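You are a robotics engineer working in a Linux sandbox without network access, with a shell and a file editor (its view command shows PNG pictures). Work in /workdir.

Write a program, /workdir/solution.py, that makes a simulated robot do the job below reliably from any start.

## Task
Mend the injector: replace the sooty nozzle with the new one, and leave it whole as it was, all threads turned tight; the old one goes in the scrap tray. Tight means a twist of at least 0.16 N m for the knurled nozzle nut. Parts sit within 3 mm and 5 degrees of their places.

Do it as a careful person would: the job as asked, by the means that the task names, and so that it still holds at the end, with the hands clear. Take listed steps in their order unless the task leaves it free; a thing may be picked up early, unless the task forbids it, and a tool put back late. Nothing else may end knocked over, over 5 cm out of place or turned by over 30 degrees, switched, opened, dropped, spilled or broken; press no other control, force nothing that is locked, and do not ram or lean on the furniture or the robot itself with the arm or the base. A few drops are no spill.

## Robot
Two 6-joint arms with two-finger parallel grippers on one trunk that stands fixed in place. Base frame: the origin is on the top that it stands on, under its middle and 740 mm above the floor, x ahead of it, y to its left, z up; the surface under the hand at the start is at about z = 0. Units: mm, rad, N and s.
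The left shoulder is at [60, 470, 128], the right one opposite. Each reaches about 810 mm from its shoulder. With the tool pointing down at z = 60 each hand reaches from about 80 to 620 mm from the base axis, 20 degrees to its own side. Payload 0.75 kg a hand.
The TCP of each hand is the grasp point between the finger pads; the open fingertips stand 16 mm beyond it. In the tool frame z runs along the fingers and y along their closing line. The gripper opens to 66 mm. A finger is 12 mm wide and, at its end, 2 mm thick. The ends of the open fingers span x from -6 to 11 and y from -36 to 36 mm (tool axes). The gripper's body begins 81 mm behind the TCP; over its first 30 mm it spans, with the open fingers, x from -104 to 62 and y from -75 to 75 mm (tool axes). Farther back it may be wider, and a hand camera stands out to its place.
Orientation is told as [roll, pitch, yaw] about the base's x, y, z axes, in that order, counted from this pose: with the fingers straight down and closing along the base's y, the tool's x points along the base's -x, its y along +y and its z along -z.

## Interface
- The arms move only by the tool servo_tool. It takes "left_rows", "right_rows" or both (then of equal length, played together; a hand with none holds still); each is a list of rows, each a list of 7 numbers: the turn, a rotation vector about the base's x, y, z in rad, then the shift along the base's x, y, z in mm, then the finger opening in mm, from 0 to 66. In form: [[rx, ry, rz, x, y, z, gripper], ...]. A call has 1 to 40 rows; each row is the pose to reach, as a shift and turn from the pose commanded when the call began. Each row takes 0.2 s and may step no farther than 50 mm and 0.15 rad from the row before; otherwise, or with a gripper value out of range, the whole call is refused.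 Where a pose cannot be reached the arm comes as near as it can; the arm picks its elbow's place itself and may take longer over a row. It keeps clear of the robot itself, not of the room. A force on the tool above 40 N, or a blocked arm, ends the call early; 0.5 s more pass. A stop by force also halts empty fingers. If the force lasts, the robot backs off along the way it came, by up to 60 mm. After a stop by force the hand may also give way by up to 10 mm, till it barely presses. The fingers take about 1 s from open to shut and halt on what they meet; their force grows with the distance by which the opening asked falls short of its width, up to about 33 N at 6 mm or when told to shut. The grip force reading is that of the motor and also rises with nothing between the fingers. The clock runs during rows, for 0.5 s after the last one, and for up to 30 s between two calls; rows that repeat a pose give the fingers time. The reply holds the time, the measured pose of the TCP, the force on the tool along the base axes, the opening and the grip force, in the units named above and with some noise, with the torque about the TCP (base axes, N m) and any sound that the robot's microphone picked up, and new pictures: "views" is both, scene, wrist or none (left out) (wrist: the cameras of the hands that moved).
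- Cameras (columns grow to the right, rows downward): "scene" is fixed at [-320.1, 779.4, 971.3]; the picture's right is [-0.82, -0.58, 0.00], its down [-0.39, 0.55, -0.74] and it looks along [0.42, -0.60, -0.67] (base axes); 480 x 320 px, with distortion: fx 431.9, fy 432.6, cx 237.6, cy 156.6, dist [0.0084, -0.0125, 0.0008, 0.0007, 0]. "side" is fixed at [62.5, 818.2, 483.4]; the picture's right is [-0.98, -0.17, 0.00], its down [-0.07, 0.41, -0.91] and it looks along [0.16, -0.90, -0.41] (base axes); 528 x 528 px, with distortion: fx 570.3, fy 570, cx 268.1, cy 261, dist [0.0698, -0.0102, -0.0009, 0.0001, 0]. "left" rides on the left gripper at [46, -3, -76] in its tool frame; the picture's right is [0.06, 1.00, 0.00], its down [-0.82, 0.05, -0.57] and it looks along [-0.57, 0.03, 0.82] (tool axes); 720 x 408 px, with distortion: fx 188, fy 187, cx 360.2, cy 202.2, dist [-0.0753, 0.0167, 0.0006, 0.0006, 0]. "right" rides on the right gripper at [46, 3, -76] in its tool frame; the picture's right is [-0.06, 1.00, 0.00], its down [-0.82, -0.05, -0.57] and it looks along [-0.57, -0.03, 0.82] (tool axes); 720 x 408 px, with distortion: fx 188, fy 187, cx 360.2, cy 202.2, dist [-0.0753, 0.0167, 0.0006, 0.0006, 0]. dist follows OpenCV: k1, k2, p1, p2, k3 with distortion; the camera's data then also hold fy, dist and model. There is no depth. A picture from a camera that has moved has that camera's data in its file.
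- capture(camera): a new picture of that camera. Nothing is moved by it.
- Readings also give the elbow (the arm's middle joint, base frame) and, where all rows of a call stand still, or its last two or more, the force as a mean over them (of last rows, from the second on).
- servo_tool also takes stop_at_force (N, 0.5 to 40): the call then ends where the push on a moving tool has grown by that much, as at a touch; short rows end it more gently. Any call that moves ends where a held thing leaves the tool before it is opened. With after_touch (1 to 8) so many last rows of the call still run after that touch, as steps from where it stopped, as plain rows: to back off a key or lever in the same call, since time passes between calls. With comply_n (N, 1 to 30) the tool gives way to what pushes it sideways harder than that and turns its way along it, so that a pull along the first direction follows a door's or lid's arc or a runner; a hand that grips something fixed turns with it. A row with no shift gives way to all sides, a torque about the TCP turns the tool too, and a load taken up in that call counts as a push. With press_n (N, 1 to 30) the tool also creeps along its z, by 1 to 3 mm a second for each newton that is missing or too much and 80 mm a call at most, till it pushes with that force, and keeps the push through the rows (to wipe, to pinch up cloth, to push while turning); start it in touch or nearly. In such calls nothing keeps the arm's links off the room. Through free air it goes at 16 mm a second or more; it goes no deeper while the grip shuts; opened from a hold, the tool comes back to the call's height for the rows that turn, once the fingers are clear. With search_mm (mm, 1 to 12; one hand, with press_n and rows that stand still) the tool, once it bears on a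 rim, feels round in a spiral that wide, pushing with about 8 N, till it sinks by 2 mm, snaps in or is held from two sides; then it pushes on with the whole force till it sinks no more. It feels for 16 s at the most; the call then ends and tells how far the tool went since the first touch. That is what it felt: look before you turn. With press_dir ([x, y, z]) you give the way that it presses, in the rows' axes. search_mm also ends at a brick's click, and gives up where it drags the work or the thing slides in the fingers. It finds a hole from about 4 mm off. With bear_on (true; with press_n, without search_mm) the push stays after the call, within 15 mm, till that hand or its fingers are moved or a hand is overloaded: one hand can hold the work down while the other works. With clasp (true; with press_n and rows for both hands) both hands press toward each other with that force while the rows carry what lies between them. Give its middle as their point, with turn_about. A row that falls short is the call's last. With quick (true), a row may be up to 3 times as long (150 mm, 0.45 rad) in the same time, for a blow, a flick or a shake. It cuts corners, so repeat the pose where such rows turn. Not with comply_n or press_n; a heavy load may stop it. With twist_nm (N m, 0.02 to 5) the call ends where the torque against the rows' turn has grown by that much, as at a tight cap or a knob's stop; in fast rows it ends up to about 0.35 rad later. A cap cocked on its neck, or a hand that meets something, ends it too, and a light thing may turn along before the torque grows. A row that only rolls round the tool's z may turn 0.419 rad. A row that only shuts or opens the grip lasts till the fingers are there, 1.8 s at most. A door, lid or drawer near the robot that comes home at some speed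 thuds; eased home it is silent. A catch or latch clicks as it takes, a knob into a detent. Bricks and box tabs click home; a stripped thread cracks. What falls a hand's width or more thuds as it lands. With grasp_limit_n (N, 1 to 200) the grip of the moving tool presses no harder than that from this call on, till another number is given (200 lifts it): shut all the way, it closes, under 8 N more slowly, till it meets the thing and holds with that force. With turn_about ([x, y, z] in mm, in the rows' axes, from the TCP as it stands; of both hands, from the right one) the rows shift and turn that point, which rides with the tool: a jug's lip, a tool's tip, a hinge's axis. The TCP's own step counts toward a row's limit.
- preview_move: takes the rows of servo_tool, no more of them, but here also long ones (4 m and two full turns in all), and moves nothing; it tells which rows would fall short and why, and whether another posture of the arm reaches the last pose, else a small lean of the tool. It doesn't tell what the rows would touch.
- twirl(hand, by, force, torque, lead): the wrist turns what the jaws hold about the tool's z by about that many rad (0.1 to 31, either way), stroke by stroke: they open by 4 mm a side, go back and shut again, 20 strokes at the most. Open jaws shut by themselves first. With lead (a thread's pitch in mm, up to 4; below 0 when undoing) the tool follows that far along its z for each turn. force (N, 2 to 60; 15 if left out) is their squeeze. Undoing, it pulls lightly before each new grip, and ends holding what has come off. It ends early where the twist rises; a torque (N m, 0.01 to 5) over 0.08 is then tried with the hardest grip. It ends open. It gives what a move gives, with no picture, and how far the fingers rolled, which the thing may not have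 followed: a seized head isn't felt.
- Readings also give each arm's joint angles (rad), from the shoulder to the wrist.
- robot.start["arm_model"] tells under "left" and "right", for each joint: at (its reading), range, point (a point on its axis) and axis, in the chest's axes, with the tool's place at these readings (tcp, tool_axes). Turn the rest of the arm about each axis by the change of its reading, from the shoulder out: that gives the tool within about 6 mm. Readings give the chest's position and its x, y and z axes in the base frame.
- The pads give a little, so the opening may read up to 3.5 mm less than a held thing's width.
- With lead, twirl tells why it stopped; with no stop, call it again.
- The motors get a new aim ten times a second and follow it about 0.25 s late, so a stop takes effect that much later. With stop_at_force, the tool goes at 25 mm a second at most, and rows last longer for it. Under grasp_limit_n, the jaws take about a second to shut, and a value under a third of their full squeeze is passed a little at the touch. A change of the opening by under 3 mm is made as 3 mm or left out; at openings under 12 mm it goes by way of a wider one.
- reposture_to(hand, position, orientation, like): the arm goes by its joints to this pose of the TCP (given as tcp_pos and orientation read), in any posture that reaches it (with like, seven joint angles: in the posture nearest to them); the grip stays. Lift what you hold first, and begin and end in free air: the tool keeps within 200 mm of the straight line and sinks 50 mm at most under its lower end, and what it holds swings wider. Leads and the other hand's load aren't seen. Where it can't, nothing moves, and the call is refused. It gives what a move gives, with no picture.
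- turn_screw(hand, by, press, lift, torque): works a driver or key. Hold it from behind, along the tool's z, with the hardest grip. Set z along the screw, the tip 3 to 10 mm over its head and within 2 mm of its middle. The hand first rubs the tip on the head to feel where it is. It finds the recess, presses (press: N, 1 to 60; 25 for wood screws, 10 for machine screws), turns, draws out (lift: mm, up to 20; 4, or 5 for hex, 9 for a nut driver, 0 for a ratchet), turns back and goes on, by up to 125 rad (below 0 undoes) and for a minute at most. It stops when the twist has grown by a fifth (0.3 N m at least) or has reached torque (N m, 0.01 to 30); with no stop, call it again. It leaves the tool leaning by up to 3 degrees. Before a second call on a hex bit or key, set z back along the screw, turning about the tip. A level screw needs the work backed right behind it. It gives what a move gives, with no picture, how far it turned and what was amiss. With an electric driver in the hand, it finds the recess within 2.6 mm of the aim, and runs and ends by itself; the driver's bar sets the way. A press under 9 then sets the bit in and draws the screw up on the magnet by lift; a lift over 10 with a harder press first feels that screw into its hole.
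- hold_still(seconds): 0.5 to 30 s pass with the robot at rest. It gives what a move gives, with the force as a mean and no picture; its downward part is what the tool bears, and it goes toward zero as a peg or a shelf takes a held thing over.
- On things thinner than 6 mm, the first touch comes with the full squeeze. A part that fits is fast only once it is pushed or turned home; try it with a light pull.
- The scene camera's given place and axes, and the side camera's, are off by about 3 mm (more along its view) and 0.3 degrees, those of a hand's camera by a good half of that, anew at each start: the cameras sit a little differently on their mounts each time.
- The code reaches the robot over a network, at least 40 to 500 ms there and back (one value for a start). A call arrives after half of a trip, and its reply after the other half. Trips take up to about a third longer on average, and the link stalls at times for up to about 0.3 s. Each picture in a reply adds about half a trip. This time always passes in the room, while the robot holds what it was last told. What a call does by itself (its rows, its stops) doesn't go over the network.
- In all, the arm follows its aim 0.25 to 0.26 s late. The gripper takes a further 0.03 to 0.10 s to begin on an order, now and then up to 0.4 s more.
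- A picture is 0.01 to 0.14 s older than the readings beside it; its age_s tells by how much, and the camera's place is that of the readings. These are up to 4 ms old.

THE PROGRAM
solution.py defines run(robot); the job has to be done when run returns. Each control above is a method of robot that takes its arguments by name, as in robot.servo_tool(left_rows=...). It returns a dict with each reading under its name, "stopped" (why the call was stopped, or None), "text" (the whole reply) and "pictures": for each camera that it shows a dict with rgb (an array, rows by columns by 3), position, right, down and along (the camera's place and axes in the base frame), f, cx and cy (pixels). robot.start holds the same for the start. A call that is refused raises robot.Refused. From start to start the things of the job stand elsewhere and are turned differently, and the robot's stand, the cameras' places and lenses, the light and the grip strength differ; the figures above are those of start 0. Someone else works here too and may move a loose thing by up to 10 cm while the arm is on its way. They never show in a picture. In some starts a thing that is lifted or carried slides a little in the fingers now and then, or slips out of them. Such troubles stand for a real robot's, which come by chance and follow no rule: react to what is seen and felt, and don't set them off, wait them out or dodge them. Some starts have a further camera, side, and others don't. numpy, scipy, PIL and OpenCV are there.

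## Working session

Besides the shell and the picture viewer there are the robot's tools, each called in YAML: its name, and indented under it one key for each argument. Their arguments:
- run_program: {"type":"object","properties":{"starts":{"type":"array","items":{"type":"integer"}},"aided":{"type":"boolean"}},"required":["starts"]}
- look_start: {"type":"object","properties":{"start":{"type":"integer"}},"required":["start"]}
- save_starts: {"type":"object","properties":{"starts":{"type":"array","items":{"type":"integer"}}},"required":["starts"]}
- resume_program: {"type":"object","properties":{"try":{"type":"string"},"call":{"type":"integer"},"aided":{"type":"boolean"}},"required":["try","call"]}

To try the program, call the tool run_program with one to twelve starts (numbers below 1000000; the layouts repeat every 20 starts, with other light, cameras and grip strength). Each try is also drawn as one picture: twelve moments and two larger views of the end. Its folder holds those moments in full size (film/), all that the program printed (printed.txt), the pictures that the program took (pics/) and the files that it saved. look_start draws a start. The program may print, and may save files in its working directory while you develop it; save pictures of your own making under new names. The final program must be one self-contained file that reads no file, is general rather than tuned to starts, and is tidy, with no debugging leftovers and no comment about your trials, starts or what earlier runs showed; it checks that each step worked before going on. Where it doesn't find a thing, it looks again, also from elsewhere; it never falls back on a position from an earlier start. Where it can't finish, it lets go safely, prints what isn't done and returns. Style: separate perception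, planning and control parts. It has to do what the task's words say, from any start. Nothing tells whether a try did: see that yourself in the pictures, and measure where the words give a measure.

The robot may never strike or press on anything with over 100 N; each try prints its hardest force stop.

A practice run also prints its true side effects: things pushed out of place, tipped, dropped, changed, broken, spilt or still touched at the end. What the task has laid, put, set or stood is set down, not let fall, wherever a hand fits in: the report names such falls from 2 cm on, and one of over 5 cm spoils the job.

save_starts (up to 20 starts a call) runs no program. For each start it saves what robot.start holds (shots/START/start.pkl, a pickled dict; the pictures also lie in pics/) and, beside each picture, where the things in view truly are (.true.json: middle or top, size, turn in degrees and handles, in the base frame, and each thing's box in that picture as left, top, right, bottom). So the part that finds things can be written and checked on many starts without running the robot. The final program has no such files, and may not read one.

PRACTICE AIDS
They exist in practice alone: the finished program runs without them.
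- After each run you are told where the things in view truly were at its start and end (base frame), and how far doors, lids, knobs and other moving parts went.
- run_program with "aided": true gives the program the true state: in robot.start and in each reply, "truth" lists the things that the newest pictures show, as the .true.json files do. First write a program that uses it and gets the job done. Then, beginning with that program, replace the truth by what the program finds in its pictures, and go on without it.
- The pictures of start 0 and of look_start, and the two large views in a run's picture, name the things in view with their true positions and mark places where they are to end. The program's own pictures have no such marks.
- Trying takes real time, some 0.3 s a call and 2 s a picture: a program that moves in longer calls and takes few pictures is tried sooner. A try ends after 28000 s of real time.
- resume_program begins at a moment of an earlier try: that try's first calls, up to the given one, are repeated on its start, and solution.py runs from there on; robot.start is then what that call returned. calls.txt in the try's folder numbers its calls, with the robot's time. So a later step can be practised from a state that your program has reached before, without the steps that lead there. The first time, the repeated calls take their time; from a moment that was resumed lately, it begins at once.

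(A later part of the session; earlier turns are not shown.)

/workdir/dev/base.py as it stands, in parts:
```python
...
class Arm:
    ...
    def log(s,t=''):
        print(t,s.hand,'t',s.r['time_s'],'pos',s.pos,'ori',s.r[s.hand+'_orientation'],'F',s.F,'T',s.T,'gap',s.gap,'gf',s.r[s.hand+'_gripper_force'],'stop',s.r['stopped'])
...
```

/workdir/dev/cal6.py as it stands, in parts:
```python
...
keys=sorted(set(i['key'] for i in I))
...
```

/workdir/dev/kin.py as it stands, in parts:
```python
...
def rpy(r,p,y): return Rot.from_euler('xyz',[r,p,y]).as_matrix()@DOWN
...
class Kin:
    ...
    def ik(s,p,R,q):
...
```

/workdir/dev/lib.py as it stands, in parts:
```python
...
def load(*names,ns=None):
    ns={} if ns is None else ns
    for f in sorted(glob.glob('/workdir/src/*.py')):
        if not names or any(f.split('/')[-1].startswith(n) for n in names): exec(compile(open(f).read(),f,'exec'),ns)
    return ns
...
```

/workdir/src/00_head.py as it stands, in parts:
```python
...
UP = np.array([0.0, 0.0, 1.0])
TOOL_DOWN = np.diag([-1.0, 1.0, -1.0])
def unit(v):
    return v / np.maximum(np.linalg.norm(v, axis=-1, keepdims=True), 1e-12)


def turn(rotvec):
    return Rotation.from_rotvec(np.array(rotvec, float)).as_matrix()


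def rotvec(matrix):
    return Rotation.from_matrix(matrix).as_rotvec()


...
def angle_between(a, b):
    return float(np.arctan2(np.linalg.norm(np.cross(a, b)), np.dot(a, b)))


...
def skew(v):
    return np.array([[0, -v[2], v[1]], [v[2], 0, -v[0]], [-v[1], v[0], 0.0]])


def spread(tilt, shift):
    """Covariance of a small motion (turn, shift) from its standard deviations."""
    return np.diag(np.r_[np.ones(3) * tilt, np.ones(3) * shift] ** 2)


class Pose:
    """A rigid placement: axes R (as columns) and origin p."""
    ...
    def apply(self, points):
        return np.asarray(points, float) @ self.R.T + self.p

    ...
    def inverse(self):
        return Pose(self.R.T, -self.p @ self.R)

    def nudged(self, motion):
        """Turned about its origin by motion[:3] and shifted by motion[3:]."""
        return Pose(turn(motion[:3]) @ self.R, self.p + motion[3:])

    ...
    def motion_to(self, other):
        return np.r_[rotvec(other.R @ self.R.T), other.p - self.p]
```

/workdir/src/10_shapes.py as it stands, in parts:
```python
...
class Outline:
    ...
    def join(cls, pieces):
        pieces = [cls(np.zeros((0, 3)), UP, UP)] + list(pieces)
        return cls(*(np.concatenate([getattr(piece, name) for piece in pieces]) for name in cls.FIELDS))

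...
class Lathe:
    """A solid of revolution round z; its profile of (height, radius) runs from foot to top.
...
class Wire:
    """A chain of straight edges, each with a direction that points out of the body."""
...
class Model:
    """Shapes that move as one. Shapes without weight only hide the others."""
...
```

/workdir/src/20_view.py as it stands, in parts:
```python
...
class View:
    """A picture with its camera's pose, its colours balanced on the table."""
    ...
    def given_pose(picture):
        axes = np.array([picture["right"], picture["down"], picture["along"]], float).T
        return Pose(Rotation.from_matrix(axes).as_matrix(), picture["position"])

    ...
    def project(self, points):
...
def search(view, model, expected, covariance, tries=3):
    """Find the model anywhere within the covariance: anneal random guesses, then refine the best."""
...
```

```bash
cd /workdir && cat > dev/an5.py <<'EOF'
import sys,pickle; sys.path.insert(0,'dev')
from kin import *
np.set_printoptions(precision=1,suppress=True,linewidth=200)
for run,h in (('004_start15','right'),('004_start6','left')):
    L=pickle.load(open(f'runs/{run}/log.pkl','rb'))
    K=Kin(L[0]['r'],h); qp=None
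    for e in L:
        if e['kind']=='move' and e['hand']==h:
            r=e['r']; qr=np.array(r[h+'_joint angles'])[J]; q=K.ik(np.array(r[h+'_tcp_pos']),rpy(*r[h+'_orientation']),qr)
            qc=K.ik(e['cp'],e['cR'],q)
            print(len(e['rows']),e['cp'],'d',np.array(r[h+'_tcp_pos'])-e['cp'],'lag',(q-qc)*1e3,'mv',(qc-(qc if qp is None else qp))*1e3,'q-qr',(q-qr)*1e3,r[h+'_force']); qp=qc
EOF
python3 dev/an5.py
```

```text
9 [ 250. -330.  320.] d [2.1 0.8 5.3] lag [ -9.6   9.9 -26.9   8.8  13.2  -6.8] mv [0. 0. 0. 0. 0. 0.] q-qr [ 0.1  1.9 -0.6  0.1 -0.3  0.3] [7.9, 6.5, 5.6]
6 [ 200. -250.  300.] d [-0.6 -4.7  6.7] lag [-13.7 -19.8  -4.2   3.9   8.6   2.8] mv [ 76.3 279.2 -86.5 453.4 226.4 227. ] q-qr [-0.7 -0.6 -0.4 -0.4  1.5  0. ] [-6.1, -6.1, -7.1]
6 [ 200. -250.  300.] d [-0.6 -4.6  6.9] lag [-13.5 -19.5  -5.2   4.2   9.1   3.4] mv [-0. -0.  0.  0. -0. -0.] q-qr [-0.5 -0.3  0.6 -0.1  0.   0.6] [-4.9, -5.5, -4.8]
6 [ 200. -250.  300.] d [-0.5 -4.2  6.9] lag [-12.6 -16.9  -7.3   4.9  10.9   9.4] mv [ 0. -0. -0. -0.  0.  0.] q-qr [-1.6 -0.7  0.5  0.6  0.8 -0.5] [-7.4, -6.8, -7.8]
6 [ 200. -250.  300.] d [-0.6 -3.7  6.9] lag [-10.9 -15.7  -8.6   5.   10.9  12.6] mv [ 0. -0.  0. -0.  0. -0.] q-qr [ 0.2  0.5 -0.9  0.7  0.8  0.8] [-2.4, -1.4, -2.1]
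6 [ 200. -250.  300.] d [-1.2 -3.4  7.1] lag [-10.2 -16.4  -7.8   8.1  10.8  12.1] mv [-0.  0. -0.  0.  0.  0.] q-qr [ 0.8 -0.1  1.9 -1.2  0.7  0.3] [-1.6, -2.2, 0.1]
6 [ 200. -250.  300.] d [-1.1 -3.4  7.2] lag [-10.4 -16.1  -8.5   8.1  11.2  12.1] mv [ 0. -0.  0.  0. -0.  0.] q-qr [ 0.6  0.2  1.2 -1.2  1.1  0.3] [-3.8, -2.9, -3.4]
6 [ 200. -250.  300.] d [-1.  -3.4  7.1] lag [-10.6 -15.8  -8.4   7.9  11.   11.8] mv [-0.  0. -0.  0.  0. -0.] q-qr [ 0.4  0.4  1.3 -1.4  0.9 -0.1] [-1.8, -1.1, 0.6]
6 [ 250. -150.  260.] d [-2.9 -6.   4.6] lag [ -6.2 -21.5  11.2   8.6   9.6  -3.1] mv [ 318.8  123.9 -130.  -447.  -423.8  169.9] q-qr [ 0.5 -0.4  0.9 -0.7 -0.3 -0.1] [-5.6, -9.9, -6.1]
6 [275.   0. 215.] d [-1.7 -5.6  4. ] lag [ -3.  -43.5  63.4   3.9 -28.1  -2. ] mv [ 106.8  599.8 -765.6    0.1  165.7  107. ] q-qr [ 0.6 -1.5  2.5  1.6 -1.3 -1. ] [-8.9, -20.7, -9.3]
3 [275.   0. 185.] d [-0.3 -1.7 -6.3] lag [-2.1  2.1 17.7  3.2 -5.1  0.3] mv [   0.   -41.4  175.7   -0.  -134.2   -0.1] q-qr [-0.5  0.6 -1.6  0.9  0.5  1.2] [7.9, 16.0, 6.5]
5 [275.   0. 185.] d [-0.3 -2.2 -8.1] lag [  2.9   0.7  26.2 -10.9 -10.1  -0.4] mv [  0.   -0.1   0.2   0.1  -0.5 500. ] q-qr [-0.4 -0.9  1.2 -0.2 -1.   1.6] [-0.7, -1.8, -2.5]
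5 [275.   0. 185.] d [-2.  -1.4 -7.6] lag [  3.1  -0.   25.7  -1.7 -10.   -0.2] mv [  -0.     0.1   -0.2   -0.1    0.5 -500. ] q-qr [-0.3  0.5  0.5 -1.  -0.4  0.7] [1.8, 6.5, 1.2]
6 [275.   0. 185.] d [-1.2 -1.9 -7.6] lag [-3.2 -0.  25.8 10.  -9.4 -1.9] mv [   0.     0.2   -0.3   -0.4    0.5 -700. ] q-qr [ 0.4  0.7  0.2  0.3  0.7 -1.1] [0.9, 2.5, -0.8]
6 [275.   0. 185.] d [-1.2 -3.2 -1.3] lag [-8.3 -0.4  5.3 20.3 12.9 -1. ] mv [   0.1    0.1   -0.2   -0.6    0.1 -700. ] q-qr [ 0.4 -1.5  2.5  1.1 -1.9 -0.2] [-5.7, -13.3, -6.7]
7 [275.   0. 185.] d [-1.2 -3.7  2.9] lag [ -9.    6.7 -21.2  21.3  37.6  -1.4] mv [   0.1   -0.     0.    -0.5   -0.3 -700. ] q-qr [-0.3 -1.4  2.1 -0.4 -1.5 -0.6] [-8.2, -17.6, -6.7]
6 [275.   0. 185.] d [-0.5 -3.4  2.7] lag [ -6.   28.6 -58.7  10.8  69.2  -0.2] mv [   0.    -0.1    0.2   -0.1   -0.6 -700. ] q-qr [-0.2 -0.7 -0.2  0.9 -0.5 -1.3] [-9.3, -21.7, -8.4]
7 [275.   0. 185.] d [-0.9 -2.9  1.8] lag [  2.5  28.3 -55.2  -8.5  65.1   4.3] mv [   0.    -0.2    0.3    0.2   -0.6 -700. ] q-qr [-0.7 -1.2  2.6 -0.1 -1.2 -0.8] [-0.8, -4.1, -0.4]
5 [275.   0. 185.] d [-0.7 -2.8  1.4] lag [  5.   29.8 -56.5 -15.8  65.7   3.3] mv [  -0.    -0.1    0.2    0.3   -0.3 -500. ] q-qr [-0.2  0.2 -0.5 -0.1  0.   1.2] [3.0, 7.7, 6.1]
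15 [275.   0. 185.] d [-1.9 -1.5 -5.6] lag [ -5.8  29.9 -32.8  20.9  44.4  -9. ] mv [  -0.     0.5   -0.8   -0.4    1.6 1999.9] q-qr [-0.1  0.8 -0.6 -0.7 -0.6  0.8] [3.2, 7.7, 2.9]
15 [275.   0. 185.] d [ -0.3  -1.  -15.7] lag [  0.1  16.6  24.2  -0.9 -10.3  -5.2] mv [  -0.1   -0.3    0.5    1.3   -0.4 2000.1] q-qr [ 0.7  1.1 -1.1 -2.2  0.3 -0.3] [10.0, 23.7, 5.2]
1 [275.   0. 215.] d [-0.9 -2.5 -0.9] lag [ -0.8 -22.9  44.    0.9 -22.9  -0.6] mv [  -0.    41.4 -175.7    0.   134.2    0.1] q-qr [-0.1 -0.9 -1.  -0.4 -0.1  0.5] [-7.4, -17.1, -8.6]
12 [ 250. -330.  320.] d [3.6 2.  4. ] lag [-10.2  15.6 -27.   10.1   9.3  -7. ] mv [ -506.9 -1009.6   987.6    -0.3    22.3  -506.9] q-qr [-2.5  1.  -0.3  0.6  0.4 -1. ] [7.4, 5.4, 6.1]
6 [250. 330. 320.] d [ 0.7 -5.6  0. ] lag [14.2 10.9 -9.1  3.5 -4.1 15.3] mv [0. 0. 0. 0. 0. 0.] q-qr [-0.3  0.2 -0.3 -0.6  0.4  0.7] [6.2, -5.5, 6.2]
6 [200. 250. 300.] d [-2.  3.  4.] lag [ -3.5 -17.6   2.4   0.1   2.1  12.7] mv [ 77.5 279.9 -87.1 451.7 227.5 229.7] q-qr [ 0.4  0.7 -0.9 -1.3  0.  -1.2] [-7.6, 7.9, -8.4]
6 [200. 250. 300.] d [-2.   2.8  4.4] lag [ -3.5 -17.4   0.9   1.2   2.5  13.7] mv [-0.  0. -0.  0.  0.  0.] q-qr [ 0.4  0.9 -0.4 -0.2 -0.5 -0.2] [-7.5, 6.1, -6.9]
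6 [200. 250. 300.] d [-2.1  2.5  4.9] lag [ -2.7 -16.8  -1.5   2.1   3.7   9.7] mv [-0.  0. -0. -0.  0. -0.] q-qr [ 1.3  1.5 -0.7 -0.3  0.6 -0.2] [-0.7, 2.2, 0.1]
6 [200. 250. 300.] d [-2.   2.3  4.9] lag [ -2.9 -16.6  -1.7   2.8   2.9  11.6] mv [ 0. -0.  0.  0.  0.  0.] q-qr [-1.  -0.3 -0.9  0.4 -0.1  1.7] [-3.4, 3.4, -4.0]
6 [200. 250. 300.] d [-2.   2.1  4.9] lag [ -2.  -15.7  -2.7   2.4   3.5  10.5] mv [ 0.  0.  0. -0. -0. -0.] q-qr [-0.   0.6  0.   0.   1.4  0.6] [-1.1, 2.2, -0.2]
6 [200. 250. 300.] d [-1.9  1.9  4.8] lag [ -2.2 -15.5  -2.5   3.1   2.4  12.2] mv [-0. -0.  0.  0.  0. -0.] q-qr [-0.3  0.8  0.2  0.7  0.4  0.3] [-2.7, 4.4, -3.2]
6 [200. 250. 300.] d [-1.8  1.7  4.8] lag [ -1.5 -14.3  -3.8   2.6   3.1  11. ] mv [ 0.  0. -0. -0.  0.  0.] q-qr [ 0.5  1.9 -1.1  0.2  1.  -0.9] [0.4, 1.5, 0.2]
5 [250. 150. 260.] d [-3.6  5.2  2.4] lag [  0.8 -19.   15.4   0.7   6.3  -2.1] mv [ 318.8  123.9 -130.1 -447.  -423.8  169.9] q-qr [-1.4 -0.7  1.1 -0.7 -0.6  1. ] [-5.1, 10.5, -6.9]
6 [225.   0. 215.] d [-1.8  5.3  1.3] lag [  2.3 -32.1  49.5  -6.  -21.6  -2.8] mv [ 198.2  484.7 -564.9    0.1   80.   198.3] q-qr [-0.7 -1.1  1.2 -0.3 -0.4  0.5] [-5.1, 18.3, -9.4]
3 [225.   0. 185.] d [-0.6  1.8 -2.4] lag [ 2.5 -6.8 19.3 -6.4 -9.5 -1.9] mv [   0.   -20.9  136.1   -0.  -115.2   -0.1] q-qr [-0.5  0.3  0.1 -0.7 -0.4  0.3] [4.2, -9.4, 5.7]
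5 [225.   0. 185.] d [-1.   2.1 -2.6] lag [  4.9  -4.3  15.9 -10.9  -3.7   3.1] mv [ -0.   -0.2   0.4   0.   -0.6 500. ] q-qr [ 0.8  2.5 -2.9 -0.1  2.7  0.3] [-5.3, 15.6, -7.1]
5 [225.   0. 185.] d [-1.1  1.5 -2.3] lag [ 2.9 -5.6 16.9 -4.5 -7.6  4.6] mv [   0.     0.2   -0.4   -0.     0.6 -500. ] q-qr [-0.1 -0.5 -2.3 -0.8 -0.6 -0.2] [0.6, -4.8, 3.1]
6 [225.   0. 185.] d [-2.1  1.2 -1.4] lag [ 1.5 -5.9 14.5  4.3 -5.3  5.8] mv [   0.1    0.2   -0.4   -0.3    0.6 -699.9] q-qr [ 0.6 -0.6 -0.1 -0.4 -0.7  0.1] [-1.9, 4.5, -1.0]
6 [225.   0. 185.] d [-2.2  2.1  1. ] lag [-2.4 -5.5  5.8 13.   6.9 -1.3] mv [   0.2    0.    -0.1   -0.5    0.1 -699.9] q-qr [ 0.8 -0.1  0.1 -1.2 -1.3 -0.9] [-6.3, 18.1, -7.6]
7 [225.   0. 185.] d [-1.9  2.2 -0.3] lag [-5.8  5.8 -8.5 19.8 22.7  2. ] mv [   0.1   -0.2    0.3   -0.5   -0.4 -699.9] q-qr [ 0.6 -1.   0.2  0.1 -1.   0.6] [-6.7, 19.4, -7.1]
6 [225.   0. 185.] d [-0.6  2.7 -0.4] lag [ -6.4  13.  -20.1  14.2  35.    1.9] mv [   0.    -0.3    0.6   -0.2   -0.7 -700. ] q-qr [ 0.1  0.8  0.2  1.3 -0.4  0.4] [-3.2, 9.8, -2.9]
7 [225.   0. 185.] d [-0.4  3.  -1.1] lag [ -0.6  18.4 -26.6  -1.6  43.2   6.7] mv [  -0.1   -0.3    0.5    0.2   -0.7 -700. ] q-qr [-1.3 -1.2  2.1 -0.3 -0.9 -0.8] [3.0, -5.0, 5.8]
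5 [225.   0. 185.] d [-0.3  1.6 -2. ] lag [  3.4  21.6 -29.1  -9.7  39.5  10.9] mv [  -0.1   -0.1    0.2    0.3   -0.3 -500.1] q-qr [ 0.6 -0.1 -0.1 -1.1  0.   1.3] [4.0, -8.1, 6.7]
15 [225.   0. 185.] d [-1.5  0.7 -8.1] lag [-4.6 21.7 -8.9 17.4 19.5 -6.9] mv [   0.1    0.8   -1.4   -0.3    1.9 2000.1] q-qr [-0.2  0.9 -0.3 -0.2  0.9  0.6] [4.9, -14.3, 4.3]
15 [225.   0. 185.] d [  0.    0.7 -16.2] lag [ -0.1  19.3  22.1  -0.9 -12.   -3.3] mv [  -0.4   -0.1    0.2    1.3   -0.4 1999.7] q-qr [-1.1  0.4 -0.1 -0.2  0.  -0. ] [7.1, -21.1, 5.9]
1 [225.   0. 215.] d [-1.1  0.1 -8.3] lag [  2.2  -2.8  32.9  -0.4 -22.8   2.1] mv [  -0.    20.9 -136.1    0.   115.2    0.1] q-qr [-0.8  0.1 -1.4  0.3  1.4  0.4] [-4.3, 13.3, -8.1]
12 [250. 330. 320.] d [ 3.1 -5.   0.8] lag [  3.4  16.4 -16.5   7.1  -2.5   6.6] mv [-598.2 -894.5  786.9   -0.3  107.9 -598.2] q-qr [-0.8 -0.1  1.2  0.6 -0.4 -0.3] [6.9, -6.1, 7.1]
```

```bash
cd /workdir
python3 -c "
import pickle
s=pickle.load(open('shots/3/start.pkl','rb'))
print(s['arm_model']['left']); print(s.keys()); print({k:v for k,v in s['pictures']['left'].items() if k!='rgb'})"
cat > src/30_things.py <<'EOF'


# --------------------------------------------------------------------------
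# Perception: models of the things
# --------------------------------------------------------------------------

# The vise's frame lies on the table under the injector, with x toward the fixed jaw.
VISE = Model(
    Box((-41.5, -57.5, 0), (41.5, 57.5, 9.85), BLUE),
    Box((0.5, -29.7, 9.85), (24, 29.7, 41.6), weight=0),
    Box((-23.5, -29.7, 11.9), (1.2, 29.7, 41.6), DARK, 0.5),
    *(Lathe([(9.85, 6.27), (11.15, 6.27), (15.0, 5.0)], BRIGHT, spacing=3.5, centre=(x, y))
      for x in (-28.95, 28.95) for y in (-46, 46)),
    Box((10, -7, 48), (36, 7, 62), weight=0),
    Box((-29, -26, 24), (-21, -14, 36), weight=0),
    Box((-29, 14, 24), (-21, 26, 36), weight=0),
    Lathe([(40, 12.6), (70, 12.6)], DARK, 0.3))
STACK = Model(
    Lathe([(73.5, 14.22), (107, 14.22), (119, 13), (121, 11)], ANY, 0.3),
    Lathe([(120.9, 10.44), (132.5, 10.44), (133, 9.94)], COPPER, 1.5),
    Lathe([(133, 4.86), (142.6, 4.86), (147.6, 0.73)], DARK, 1.5, 1.5))

# A finger's contour in the tool frame, with y counted outward from its pad.
FINGER = np.array([(16.73, 23.91, -32.58), (7.82, 0.08, 16.75), (-2.36, -0.06, 16.12), (-26.06, 6.5, -48.04)])
FINGER_SHADOW = np.array([(18.5, 110, -36), (18.5, 20, -34), *FINGER[1:3], (-33, 4, -68), (-20, 110, -75)])


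def at_opening(corners, gap, side):
    return (corners + [0, gap / 2, 0]) * [1, side, 1]


def fingers(gap):
    return Model(*(Wire(at_opening(FINGER, gap, side), [(1, 0, 0), (0, -side, 0), (0, -side, 0)], DARK)
                   for side in (-1, 1)))


def mask_fingers(view, tool, gap):
    """Mark the part of a hand camera's picture that the gripper fills."""
    height, width = view.free.shape
    for side in (-1, 1):
        corners = at_opening(FINGER_SHADOW, gap, side)
        border = np.concatenate([np.linspace(a, b, 12) for a, b in zip(corners[:4], corners[1:5])])
        pixels = view.project(tool.apply(border))
        edge = width * (side > 0)
        polygon = np.r_[pixels, [(pixels[-1, 0], height), (edge, height), (edge, pixels[0, 1])]]
        cv2.fillPoly(view.free, [polygon.round().astype(np.int32)], 0)
    view.free[int(0.92 * height):] = 0
    view.free = cv2.erode(view.free, np.ones((5, 5), np.uint8))
EOF
cat > src/50_chain.py <<'EOF'


# --------------------------------------------------------------------------
# Planning: kinematics
# --------------------------------------------------------------------------

JOINTS = [0, 1, 3, 4, 5, 6]


def tool_axes(yaw=0.0, lean=(0, 0, 0)):
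    """The tool's axes when it points down, turned by the yaw and then leant by a rotation vector."""
    return turn(lean) @ turn(UP * yaw) @ TOOL_DOWN


class Chain:
    """The joints of one arm, from the robot's own description."""

    def __init__(self, start, hand):
        model, chest = start["arm_model"][hand], np.array(start["chest position"], float)
        self.home, self.ranges, self.points, self.axes = (
            np.array(model[key], float)[JOINTS] for key in ("at", "range", "point", "axis"))
        self.points += chest
        self.axes = unit(self.axes)
        self.tool = Pose(Rotation.from_matrix(np.transpose(model["tool_axes"])).as_matrix(), model["tcp"] + chest)
        self.shoulder = self.points[1]

    def place(self, angles):
        """The tool's pose at these joint angles, and its motion for each joint's turn."""
        turns = Rotation.from_rotvec(self.axes * (angles - self.home)[:, None]).as_matrix()
        link, axes, points = Pose(), [], []
        for R, axis, point in zip(turns, self.axes, self.points):
            axes.append(link.R @ axis)
            points.append(link.apply(point))
            link = link @ Pose(R, point - R @ point)
        tool = link @ self.tool
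        return tool, np.r_[np.transpose(axes), np.cross(axes, tool.p - np.array(points)).T]

    def solve(self, pose, angles):
        """The joint angles near the given ones that reach the pose, or None."""
        for _ in range(40):
            tool, jacobian = self.place(angles)
            miss = tool.motion_to(pose)
            if np.abs(miss * LEVER).max() < 0.005:
                return angles
            step = np.linalg.lstsq(jacobian * LEVER[:, None], miss * LEVER, rcond=1e-4)[0]
            angles = angles + step * min(1, 0.3 / np.abs(step).max())
        return None
EOF
sed -i 's/^TOOL_DOWN = .*/&\nLEVER = np.array([200.0, 200.0, 200.0, 1.0, 1.0, 1.0])  # weighs a turn against a shift/' src/00_head.py
```

```text
{'at': [1.06919, 0.52726, 0.0, 0.55676, 0.0, 2.07048, 1.06744], 'range': [[-3.05433, 3.05433], [-1.81514, 1.22173], [0.0, 0.0], [0.03491, 3.10669], [-3.05433, 3.05433], [-1.8326, 2.19911], [-3.05433, 3.05433]], 'point': [[60.0, 470.0, -48.0], [60.0, 470.0, 0.0], [60.0, 470.0, 0.0], [157.3, 292.5, 229.3], [242.3, 137.5, 322.9], [284.8, 60.0, 369.7], [284.1, 61.2, 264.9]], 'axis': [[0.0, 0.0, -1.0], [0.8769, 0.4808, 0.0], [0.0, 0.0, 0.0], [0.8769, 0.4808, 0.0], [-0.4249, 0.775, -0.4678], [0.8768, 0.4808, 0.0], [0.0061, -0.0113, 0.9999]], 'slides': [False, False, False, False, False, False, False], 'tcp': [283.6, 62.3, 169.9], 'tool_axes': [[-1.0, 0.001, 0.0054], [0.0011, 0.9999, 0.0113], [-0.0053, 0.0113, -0.9999]]}
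dict_keys(['stopped', 'text', 'time_s', 'left_tcp_pos', 'left_orientation', 'left_force', 'left_torque', 'left_finger_gap', 'left_gripper_force', 'left_joint angles', 'left_elbow', 'right_tcp_pos', 'right_orientation', 'right_force', 'right_torque', 'right_finger_gap', 'right_gripper_force', 'right_joint angles', 'right_elbow', 'chest position', 'chest axes', 'pictures', 'arm_model'])
{'position': array([237.5,  58.3, 373.6]), 'right': array([-0.0594,  0.9982,  0.0109]), 'down': array([0.82  , 0.0426, 0.5708]), 'along': array([ 0.5692,  0.0429, -0.8211]), 'f': 188.0, 'cx': 360.2, 'cy': 202.2, 'fy': 187.0, 'dist': array([-0.0753,  0.0167,  0.0006,  0.0006,  0.    ]), 'model': 'radial', 'age_s': 0.023}
```

```bash
cd /workdir && cat > src/70_arm.py <<'EOF'


# --------------------------------------------------------------------------
# Control: one arm
# --------------------------------------------------------------------------

ROW_TIME = 0.2
OPEN = 66.0


class Trouble(Exception):
    """A step that cannot be done."""


class Play:
    """How far each joint's command must lead it before friction lets it move, learnt as it moves."""

    def __init__(self):
        half = np.array([3, 18, 9, 9, 6, 4]) * 1e-3
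        self.state = np.c_[np.zeros(6), half]
        self.covariance = np.array([np.diag([0.01, 0.3 * h]) ** 2 for h in half])

    def lead(self, ways):
        return self.state[:, 0] + ways * self.state[:, 1]

    def blur(self, amount):
        self.covariance[:, 0, 0] += amount ** 2
        self.covariance[:, 1, 1] += (0.2 * amount) ** 2

    def learn(self, ways, leads):
        for j in np.flatnonzero(ways):
            effect = np.array([1.0, ways[j]])
            shared = self.covariance[j] @ effect
            gain = shared / (effect @ shared + 0.0005 ** 2)
            self.state[j] += gain * (leads[j] - effect @ self.state[j])
            self.covariance[j] -= np.outer(gain, shared)
        self.state[:, 1] = np.clip(self.state[:, 1], 0.001, 0.04)


class Truing:
    """Where the tool truly is for given joint readings, learnt from pictures of the vise.

    Its state is an offset for each joint, a shift of the base, and a small
    local rest that fades as the hand moves away.
    """

    LOCAL = np.r_[np.ones(3) * 0.005, np.ones(3) * 0.7]

    def __init__(self, chain):
        self.chain = chain
        self.state = np.zeros(14)
        self.covariance = np.diag(np.r_[np.ones(6) * 0.03, 6, 6, self.LOCAL] ** 2)

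    def _rest(self):
        return self.state[8:] + np.r_[0, 0, 0, self.state[6:8], 0]

    def pose(self, angles):
        return self.chain.place(angles + self.state[:6])[0].nudged(self._rest())

    def angles(self, pose, near):
        angles = self.chain.solve(pose.nudged(-self._rest()), near + self.state[:6])
        return None if angles is None else angles - self.state[:6]

    def fade(self, distance):
        keep = np.r_[np.ones(8), np.full(6, np.exp(-(distance + 2) / 150))]
        self.state *= keep
        self.covariance = self.covariance * np.outer(keep, keep) + np.diag(np.r_[np.zeros(8), self.LOCAL ** 2] * (1 - keep ** 2))

    def _effect(self, angles, point):
        """How a fixed thing at this point seems to move for each part of the state."""
        tool, jacobian = self.chain.place(angles + self.state[:6])
        carry = np.eye(6)
        carry[3:, :3] = -skew(point - tool.p)
        return -carry @ np.c_[jacobian, np.eye(6)[:, 3:5], np.eye(6)]

    def doubt(self, angles, point):
        """The covariance of where a fixed thing at this point seems to be."""
        effect = self._effect(angles, point)
        return effect @ self.covariance @ effect.T

    def learn(self, angles, known, fit, doubt):
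        """Take in the fit of a thing whose pose is known, made with this doubt."""
        gain = self.covariance @ self._effect(angles, known.p).T @ np.linalg.inv(doubt)
        self.state += gain @ known.motion_to(fit.pose)
        self.covariance -= gain @ (doubt - fit.covariance) @ gain.T


class Arm:
    """One arm with its gripper and camera. Poses are true ones, not the motors' readings."""

    def __init__(self, robot, hand):
        self.robot, self.hand = robot, hand
        self.chain = Chain(robot.start, hand)
        self.truing, self.play = Truing(self.chain), Play()
        self.reading = None
        self._take(robot.start)
        self.aim = Pose(TOOL_DOWN, self.reading.p) if angle_between(self.reading.axis, -UP) < 0.05 and abs(
            robot.start[hand + "_orientation"][2]) < 0.05 else self.reading
        self.grip = OPEN
        picture = robot.start["pictures"][hand]
        self.mount = Fit(self.reading.inverse() @ View.given_pose(picture), None)
        self.mount_doubt = spread(0.004, 2.5)

    def _take(self, reply):
        self.reply = reply
        reading = Pose(Rotation.from_euler("xyz", reply[self.hand + "_orientation"]).as_matrix() @ TOOL_DOWN,
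                       reply[self.hand + "_tcp_pos"])
        if self.reading is not None:
            self.truing.fade(np.linalg.norm(self.reading.motion_to(reading) * LEVER))
        coarse = np.array(reply[self.hand + "_joint angles"], float)[JOINTS]
        fine = self.chain.solve(reading, coarse)
        self.reading, self.angles = reading, coarse if fine is None else fine
        self.gap = reply[self.hand + "_finger_gap"]
        return reply

    @property
    def pose(self):
        return self.truing.pose(self.angles)

    def _leads(self):
        aimed = self.chain.solve(self.aim, self.angles)
        return self.play.lead(np.zeros(6)) if aimed is None else aimed - self.angles

    def _send(self, aims, **options):
        rows = [[*map(float, self.aim.motion_to(aim)), float(self.grip)] for aim in aims]
        reply = self._take(self.robot.servo_tool(**{self.hand + "_rows": rows}, **options))
        self.aim = aims[-1]
        if reply["stopped"]:
            self.lose_aim()
        return reply

    def lose_aim(self):
        """After a call that chose its own end, the command is only known to lie near the tool."""
        self.aim = self.chain.place(self.angles + self.play.lead(np.zeros(6)))[0]
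        self.play.blur(0.01)

    def _drive(self, path, learn=True, **options):
        """Run through these joint angles, one a row, taking up the play of each joint that turns round."""
        start = angles = self.angles
        leads, ways, aims = self._leads(), np.zeros(6), []
        for k, goal in enumerate(path):
            ahead = path[min(k + 2, len(path) - 1)] - angles
            moving = np.abs(ahead) > 0.0007
            ways = np.where(moving, np.sign(ahead), ways)
            leads = np.where(moving, self.play.lead(ways), leads)
            if k == 0 and len(path) > 1:
                aims.append(self.chain.place(angles + leads)[0])
            angles = np.where(moving, goal, angles)
            aims.append(self.chain.place(angles + leads)[0])
        reply = self._send(split_rows(self.aim, aims) + aims[-1:], **options)
        if learn and not reply["stopped"]:
            self.play.blur(0.001 + 0.01 * np.abs(self.angles - start).max())
            stuck = ways * (self.angles - start) < 0.0005
            self.play.learn(ways, self._leads() + 0.001 * ways * stuck)
        return reply

    def move(self, target, speed=120.0, **options):
        """Go straight to the pose, easing in and out."""
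        start = self.pose
        motion = start.motion_to(target)
        length = max(np.linalg.norm(motion[3:]), 250 * np.linalg.norm(motion[:3]))
        count = int(length / (speed * ROW_TIME) * 1.25) + 1
        if count > 30:
            self.move(start.nudged(motion / 2), speed, **options)
            return self.move(target, speed, **options)
        steps = np.arange(1, count + 1) / count
        path = [self.angles]
        for share in steps - np.sin(2 * np.pi * steps) / (8 * np.pi):
            path.append(self.truing.angles(start.nudged(share * motion), path[-1]))
            if path[-1] is None:
                raise Trouble(f"the {self.hand} hand cannot reach {np.round(target.p)}")
        return self._drive(path[1:], **options)

    def settle(self, target, tolerance=0.35, tries=6):
        """Correct the pose till the TCP is within the tolerance of the target sideways."""
        weights = np.array([70, 70, 20, 1, 1, 0.35])
        for _ in range(tries):
            miss = self.pose.motion_to(target) * weights
            if np.linalg.norm(miss) < tolerance:
                break
            jacobian = self.chain.place(self.angles + self.truing.state[:6])[1] * weights[:, None]
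            step = np.linalg.lstsq(jacobian, miss, rcond=None)[0]
            # Steps that are too fine for the large joints are left to the wrist.
            used = np.abs(step) > [0.001, 0.0015, 0.0015, 0, 0, 0.004]
            step[:] = 0
            step[used] = np.linalg.lstsq(jacobian[:, used], miss, rcond=None)[0]
            self._drive([self.angles + step])
        return np.linalg.norm(self.pose.motion_to(target) * weights)

    def set_grip(self, opening, **options):
        self.grip = opening
        return self._send([self.aim] * 2, **options)

    def look(self):
        picture = self.robot.capture(camera=self.hand)["pictures"][self.hand]
        return self.view_of(picture)

    def view_of(self, picture):
        view = View(picture, self.pose @ self.mount.pose)
        mask_fingers(view, self.pose, self.gap)
        return view

    def true_mount(self, picture):
        """Learn how the camera sits on the hand from where the empty fingers show."""
        view = View(picture, self.pose @ self.mount.pose)
        view.pose = self.mount.pose
        centred = Pose(None, (0, 0, 0))
        fit = search(view, fingers(self.gap), centred, self.mount_doubt, 2)
        if fit.support > 0.5:
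            self.mount.pose = fit.pose.inverse() @ self.mount.pose
            self.mount_doubt = fit.covariance + spread(0.0002, 0.03)
        return fit

    def true_on(self, view, model, known):
        """Learn where the hand truly is from a thing of known pose, and move the view there."""
        doubt = self.truing.doubt(self.angles, known.p)
        fit = search(view, model, known, doubt)
        if fit.support > 0.5 and fit.count > 30:
            self.truing.learn(self.angles, known, fit, doubt)
            view.pose = self.pose @ self.mount.pose
        return fit


def split_rows(start, aims):
    """The aims with others put between them where a step would be too long for a row."""
    rows = []
    for aim in aims:
        motion = start.motion_to(aim)
        count = int(max(np.linalg.norm(motion[:3]) / 0.145, np.linalg.norm(motion[3:]) / 48)) + 1
        rows += [start.nudged(motion * k / count) for k in range(1, count + 1)]
        start = aim
    return rows
EOF
cat > dev/rec.py <<'EOF'


import pickle as _pickle
np.set_printoptions(precision=2,suppress=True,linewidth=200)
LOG=[]
def dump(): _pickle.dump(LOG,open('log.pkl','wb'))
def truth(r,name):
    for t in r.get('truth',[]):
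        if t['name']==name: return t
def say(A,t='',target=None):
    r=A.reply;h=A.hand; p=A.pose
    e='' if target is None else 'err %s %s'%(target.motion_to(p)[3:],target.motion_to(p)[:3]*1e3)
    print(t,h[0],'t',r['time_s'],'p',p.p,'tilt',np.degrees(p.axis[:2]),e,'F',r[h+'_force'],'Tz',r[h+'_torque'][2],'gap',A.gap,'gf',r[h+'_gripper_force'],'stop',r['stopped'])
def extra(r): 
    print('   |',' | '.join(l for l in r['text'].split('\n') if not l.startswith(('left_','right_','chest','time_s'))))
def snap(A,tag='',cam=None):
    r=A.robot.capture(camera=cam or A.hand); pic=r['pictures'][cam or A.hand]
    v=A.view_of(pic) if cam is None else View(pic)
    LOG.append(dict(tag=tag,pic=pic,hand=A.hand,cam=(v.pose.R,v.pose.p),tool=(A.pose.R,A.pose.p),gap=A.gap,truth=r.get('truth')))
    v.reply=r; v.pic=pic
    return v
def fix(A,model,vise,tag=''):
    v=snap(A,tag); p0=A.pose; f=A.true_on(v,model,vise); m=p0.motion_to(A.pose)
    LOG[-1].update(cam=(v.pose.R,v.pose.p),tool=(A.pose.R,A.pose.p),vise=(vise.R,vise.p))
    print('  fix',tag,'sup %.2f n %d'%(f.support,f.count),'moved',m[3:],np.degrees(m[:3]))
    return v
EOF
cat > mk.sh <<'EOF'
#!/bin/bash
# usage: mk.sh [dev/experiment.py]
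if [ -n "$1" ]; then cat src/*.py dev/rec.py "$1" > solution.py; else cat src/*.py > solution.py; fi
python3 -m py_compile solution.py && wc -l solution.py
EOF
chmod +x mk.sh
cat > dev/e4.py <<'EOF'
def run(robot):
    try: go(robot)
    finally: dump()
def go(robot):
    c=np.array(truth(robot.start,'sooty nozzle')['centre']); vise=Pose(None,(c[0],c[1],0))
    hand='left' if c[1]>0 else 'right'; sg=1 if hand=='left' else -1
    A=Arm(robot,hand); B=Arm(robot,'right' if hand=='left' else 'left')
    B.move(Pose(TOOL_DOWN,(250,-sg*380,320)),200)
    f=A.true_mount(robot.start['pictures'][hand]); print('mount',f.support,f.pose.p,np.degrees(rotvec(f.pose.R)))
    M=VISE+STACK
    at=lambda z,dx=0,dy=0:Pose(TOOL_DOWN,(c[0]+dx,c[1]+dy,z))
    A.move(at(205,-20,sg*30)); say(A,'over',at(205,-20,sg*30)); v=fix(A,M,vise)
    f=A.true_mount(v.pic); print('mount',f.support,f.pose.p,np.degrees(rotvec(f.pose.R)))
    A.move(at(185)); say(A,'over',at(185)); fix(A,M,vise)
    for t in (at(180),at(170),at(170,1,0),at(170,0,1),at(180,-1,0),at(175,0,-2),at(160),at(185),at(140)):
        A.move(t,40); say(A,'move',t)
        for i in range(6):
            t0=A.reply['time_s']; e=A.settle(t,tries=1)
            if t0==A.reply['time_s']: break
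            say(A,'   settle %.2f'%e,t)
        print('   play',A.play.state.T*1e3)
        if t.p[2] in (180,160,140): fix(A,M,vise)
    A.move(at(185),40)
EOF
./mk.sh dev/e4.py
```

```text
847 solution.py
```

run_program:
  starts: [0,15]
  aided: true

```text
start 0: the program ran to its end; ended at 80 s after 68 calls; force stops 0; side effects: none; picture: runs/005_start0/film.png
truly, at the start (base frame, mm): new nozzle middle [330.0, -35.0, 27.0], turned -24.0 degrees; copper sealing sleeve middle [275.0, 50.0, 127.0], turned -90.0 degrees; knurled nozzle nut middle [275.0, 50.0, 97.0], turned -90.0 degrees; sooty nozzle middle [275.0, 50.0, 121.0], turned -90.0 degrees; scrap top [203.0, 234.0, 4.0], turned -89.0 degrees; scrap tray middle [203.0, 234.0, 13.0], turned -89.0 degrees; leaflet middle [566.0, -75.0, 133.0], turned -100.0 degrees; pump vane middle [290.0, 593.0, 16.0], turned -90.0 degrees; drive gear middle [370.0, 614.0, 29.0], turned -90.0 degrees
truly, at the end (base frame, mm): new nozzle middle [330.0, -35.0, 27.0], turned -24.0 degrees; copper sealing sleeve middle [275.0, 50.0, 127.0], turned -90.0 degrees; knurled nozzle nut middle [275.0, 50.0, 97.0], turned -90.0 degrees; sooty nozzle middle [275.0, 50.0, 121.0], turned -90.0 degrees; scrap top [203.0, 234.0, 4.0], turned -89.0 degrees; scrap tray middle [203.0, 234.0, 13.0], turned -89.0 degrees; leaflet middle [566.0, -75.0, 133.0], turned -100.0 degrees
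1 -0.18] err [-0.09 -1.32  1.24] [-3.22 -3.6   0.42] F [0.0, 0.0, -6.0] Tz 0.01 gap 66.1 gf 0.1 stop None
   settle 1.18 l t 62.7 p [274.59  51.07 184.9 ] tilt [-0.09  0.21] err [-0.41  1.07 -0.1 ] [3.67 1.58 0.49] F [4.4, -10.0, -0.6] Tz -0.01 gap 66.1 gf 0.0 stop None
   settle 0.52 l t 63.8 p [274.9   50.47 184.47] tilt [0.09 0.04] err [-0.1   0.47 -0.53] [ 0.74 -1.5   0.46] F [7.5, -16.8, 4.2] Tz -0.01 gap 66.1 gf 0.2 stop None
   settle 2.09 l t 64.9 p [276.46  51.46 184.58] tilt [-0.21 -0.02] err [ 1.46  1.46 -0.42] [-0.42  3.66  0.41] F [-5.3, 11.1, -4.2] Tz 0.01 gap 66.1 gf 0.0 stop None
   settle 1.69 l t 66.0 p [275.57  51.57 184.79] tilt [-0.21  0.09] err [ 0.57  1.57 -0.21] [1.61 3.63 0.45] F [-3.6, 9.6, -3.1] Tz -0.01 gap 66.1 gf 0.1 stop None
   settle 1.02 l t 67.0 p [275.31  49.07 184.17] tilt [-0.03 -0.02] err [ 0.31 -0.93 -0.83] [-0.33  0.56 -2.55] F [-5.7, 12.7, -3.6] Tz 0.04 gap 66.1 gf 0.0 stop None
   settle 0.60 l t 68.1 p [275.12  49.58 184.76] tilt [ 0.31 -0.07] err [ 0.12 -0.42 -0.24] [-1.23 -5.45 -4.54] F [7.7, -16.1, 3.9] Tz 0.0 gap 66.1 gf 0.1 stop None
   play [[ -1.91 -12.52  -8.88   1.05  -5.71  -4.76]
 [  3.51  19.59   5.37   2.67   2.82   2.71]]
move l t 70.6 p [276.18  49.38 141.13] tilt [ 0.49 -0.18] err [ 1.18 -0.62  1.13] [-3.16 -8.53 -4.05] F [0.7, -1.8, 3.7] Tz 0.03 gap 66.1 gf 0.1 stop None
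   settle 1.27 l t 71.7 p [274.55  51.06 140.01] tilt [-0.32  0.32] err [-0.45  1.06  0.01] [5.61 5.6  0.02] F [-3.0, 5.8, -0.8] Tz -0.04 gap 66.1 gf 0.0 stop None
   settle 0.77 l t 72.8 p [275.06  50.66 139.49] tilt [-0.2   0.21] err [ 0.06  0.66 -0.51] [3.65 3.56 0.  ] F [-2.8, 3.7, 1.3] Tz -0.01 gap 66.1 gf 0.0 stop None
   settle 0.95 l t 73.9 p [274.7   49.17 139.47] tilt [0.2 0.1] err [-0.3  -0.83 -0.53] [ 1.77 -3.49 -4.98] F [3.5, -6.0, -2.9] Tz 0.05 gap 66.1 gf 0.0 stop None
   settle 1.24 l t 75.0 p [276.15  50.06 140.74] tilt [-0.02 -0.3 ] err [1.15 0.06 0.74] [-5.3   0.39  1.88] F [5.0, -11.3, -0.1] Tz 0.04 gap 66.1 gf 0.1 stop None
   settle 0.57 l t 76.0 p [274.8   49.76 139.26] tilt [0.32 0.05] err [-0.2  -0.24 -0.74] [ 0.81 -5.52 -4.99] F [1.3, -2.1, 5.2] Tz 0.03 gap 66.1 gf 0.2 stop None
   settle 0.94 l t 77.1 p [275.87  49.76 139.27] tilt [ 0.03 -0.02] err [ 0.87 -0.24 -0.73] [-0.29 -0.48 -2.03] F [-6.3, 13.2, -4.4] Tz 0.01 gap 66.1 gf 0.1 stop None
   play [[ -1.95 -11.93  -6.97   7.68  -2.19  -2.19]
 [  2.26  20.15   4.99   1.78   2.05   2.83]]
  fix  sup 0.76 n 243 moved [-0.5  -0.15 -0.11] [0.02 0.07 0.05]

start 15: the program ran to its end; ended at 77 s after 70 calls; force stops 0; side effects: none; picture: runs/005_start15/film.png
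truly, at the start (base frame, mm): new nozzle middle [353.0, 42.0, 27.0], turned 177.0 degrees; copper sealing sleeve middle [275.0, 0.0, 127.0], turned -90.0 degrees; knurled nozzle nut middle [275.0, 0.0, 97.0], turned -90.0 degrees; sooty nozzle middle [275.0, 0.0, 121.0], turned -90.0 degrees; scrap top [244.0, 166.0, 4.0], turned -121.0 degrees; scrap tray middle [244.0, 166.0, 13.0], turned -121.0 degrees; leaflet middle [540.0, -92.0, 133.0], turned -74.0 degrees
truly, at the end (base frame, mm): new nozzle middle [353.0, 42.0, 27.0], turned 177.0 degrees; copper sealing sleeve middle [275.0, 0.0, 127.0], turned -90.0 degrees; knurled nozzle nut middle [275.0, 0.0, 97.0], turned -90.0 degrees; sooty nozzle middle [275.0, 0.0, 121.0], turned -90.0 degrees; scrap top [244.0, 166.0, 4.0], turned -121.0 degrees; scrap tray middle [244.0, 166.0, 13.0], turned -121.0 degrees; leaflet middle [540.0, -92.0, 133.0], turned -74.0 degrees; pump vane middle [290.0, 543.0, 16.0], turned -90.0 degrees; drive gear middle [370.0, 564.0, 29.0], turned -90.0 degrees; brass thumb nut middle [220.0, 570.0, 8.0], turned -90.0 degrees; pump vane middle [290.0, 581.0, 16.0], turned -90.0 degrees; vane rack middle [290.0, 600.0, 6.0], turned -90.0 degrees; shaft rack middle [370.0, 600.0, 13.0], turned -90.0 degrees; pump rotor middle [370.0, 636.0, 26.0], turned -90.0 degrees
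r [ 0.41 -0.27 -2.48] [ 1.79  0.26 -1.33] F [-10.6, -19.4, -9.3] Tz -0.01 gap 66.0 gf 0.1 stop None
   settle 0.50 r t 60.1 p [275.2    0.27 184.28] tilt [-0.13 -0.18] err [ 0.2   0.27 -0.72] [-3.08  2.34 -3.53] F [-9.9, -21.1, -7.9] Tz 0.02 gap 66.0 gf 0.1 stop None
   settle 1.35 r t 61.2 p [274.59   1.09 186.57] tilt [0.14 0.29] err [-0.41  1.09  1.57] [ 5.02 -2.49 -1.68] F [12.4, 24.9, 7.4] Tz 0.01 gap 66.0 gf 0.0 stop None
   settle 0.67 r t 62.2 p [275.2    0.28 186.26] tilt [0.14 0.24] err [0.2  0.28 1.26] [ 4.15 -2.42 -6.59] F [2.0, 6.9, -2.8] Tz -0.02 gap 66.0 gf 0.1 stop None
   settle 1.46 r t 63.2 p [275.11  -1.44 185.  ] tilt [-0.03 -0.17] err [ 0.11 -1.44 -0.  ] [-2.94  0.44 -6.35] F [1.4, 4.9, 4.9] Tz -0.02 gap 66.0 gf 0.1 stop None
   settle 1.81 r t 64.2 p [273.78  -0.33 181.92] tilt [-0.4  -0.43] err [-1.22 -0.33 -3.08] [-7.46  7.06  5.78] F [-8.9, -21.9, -8.3] Tz -0.06 gap 66.0 gf 0.0 stop None
   settle 0.72 r t 65.3 p [274.58   0.3  184.75] tilt [ 0.38 -0.16] err [-0.42  0.3  -0.25] [-2.82 -6.57 -1.25] F [3.9, 6.6, -2.5] Tz 0.06 gap 66.0 gf 0.0 stop None
   play [[  1.24  -6.59 -12.28   1.52  -3.47   0.86]
 [  3.1   21.33   4.5    1.2    1.77   2.81]]
move r t 67.7 p [273.71   0.28 141.32] tilt [0.1  0.06] err [-1.29  0.28  1.32] [ 0.96 -1.73  2.18] F [10.0, 23.2, 4.4] Tz -0.02 gap 66.0 gf 0.0 stop None
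   settle 0.88 r t 68.7 p [275.13   0.74 139.31] tilt [-0.13  0.28] err [ 0.13  0.74 -0.69] [ 4.9   2.34 -1.88] F [0.8, 3.4, 5.4] Tz 0.04 gap 66.0 gf 0.0 stop None
   settle 1.52 r t 69.8 p [273.79   0.78 138.9 ] tilt [ 0.16 -0.17] err [-1.21  0.78 -1.1 ] [-2.99 -2.78  3.39] F [-6.7, -15.5, -3.7] Tz -0.06 gap 66.0 gf 0.0 stop None
   settle 0.95 r t 70.8 p [274.73  -0.84 140.36] tilt [-0.19 -0.18] err [-0.27 -0.84  0.36] [-3.08  3.24 -1.75] F [2.6, 5.5, -4.7] Tz 0.03 gap 66.0 gf 0.1 stop None
   settle 0.86 r t 71.8 p [274.84  -0.74 140.87] tilt [-0.19 -0.06] err [-0.16 -0.74  0.87] [-1.09  3.27 -1.82] F [3.8, 8.4, -2.0] Tz -0.03 gap 66.0 gf 0.1 stop None
   settle 1.22 r t 72.8 p [275.44   0.27 143.01] tilt [-0.13  0.22] err [0.44 0.27 3.01] [ 3.91  2.35 -2.09] F [-0.4, -1.2, -6.1] Tz 0.02 gap 66.0 gf 0.1 stop None
   settle 1.61 r t 73.8 p [275.63   0.8  143.36] tilt [0.27 0.23] err [0.63 0.8  3.36] [ 4.01 -4.65  1.03] F [6.5, 12.6, 1.3] Tz 0.0 gap 66.0 gf 0.1 stop None
   play [[ -0.12  -3.66  -3.59  -1.27 -16.02   0.59]
 [  2.16  20.96   5.99   1.52   3.05   2.84]]
  fix  sup 0.76 n 243 moved [-0.06  0.12 -0.1 ] [-0.01 -0.1   0.02]
```

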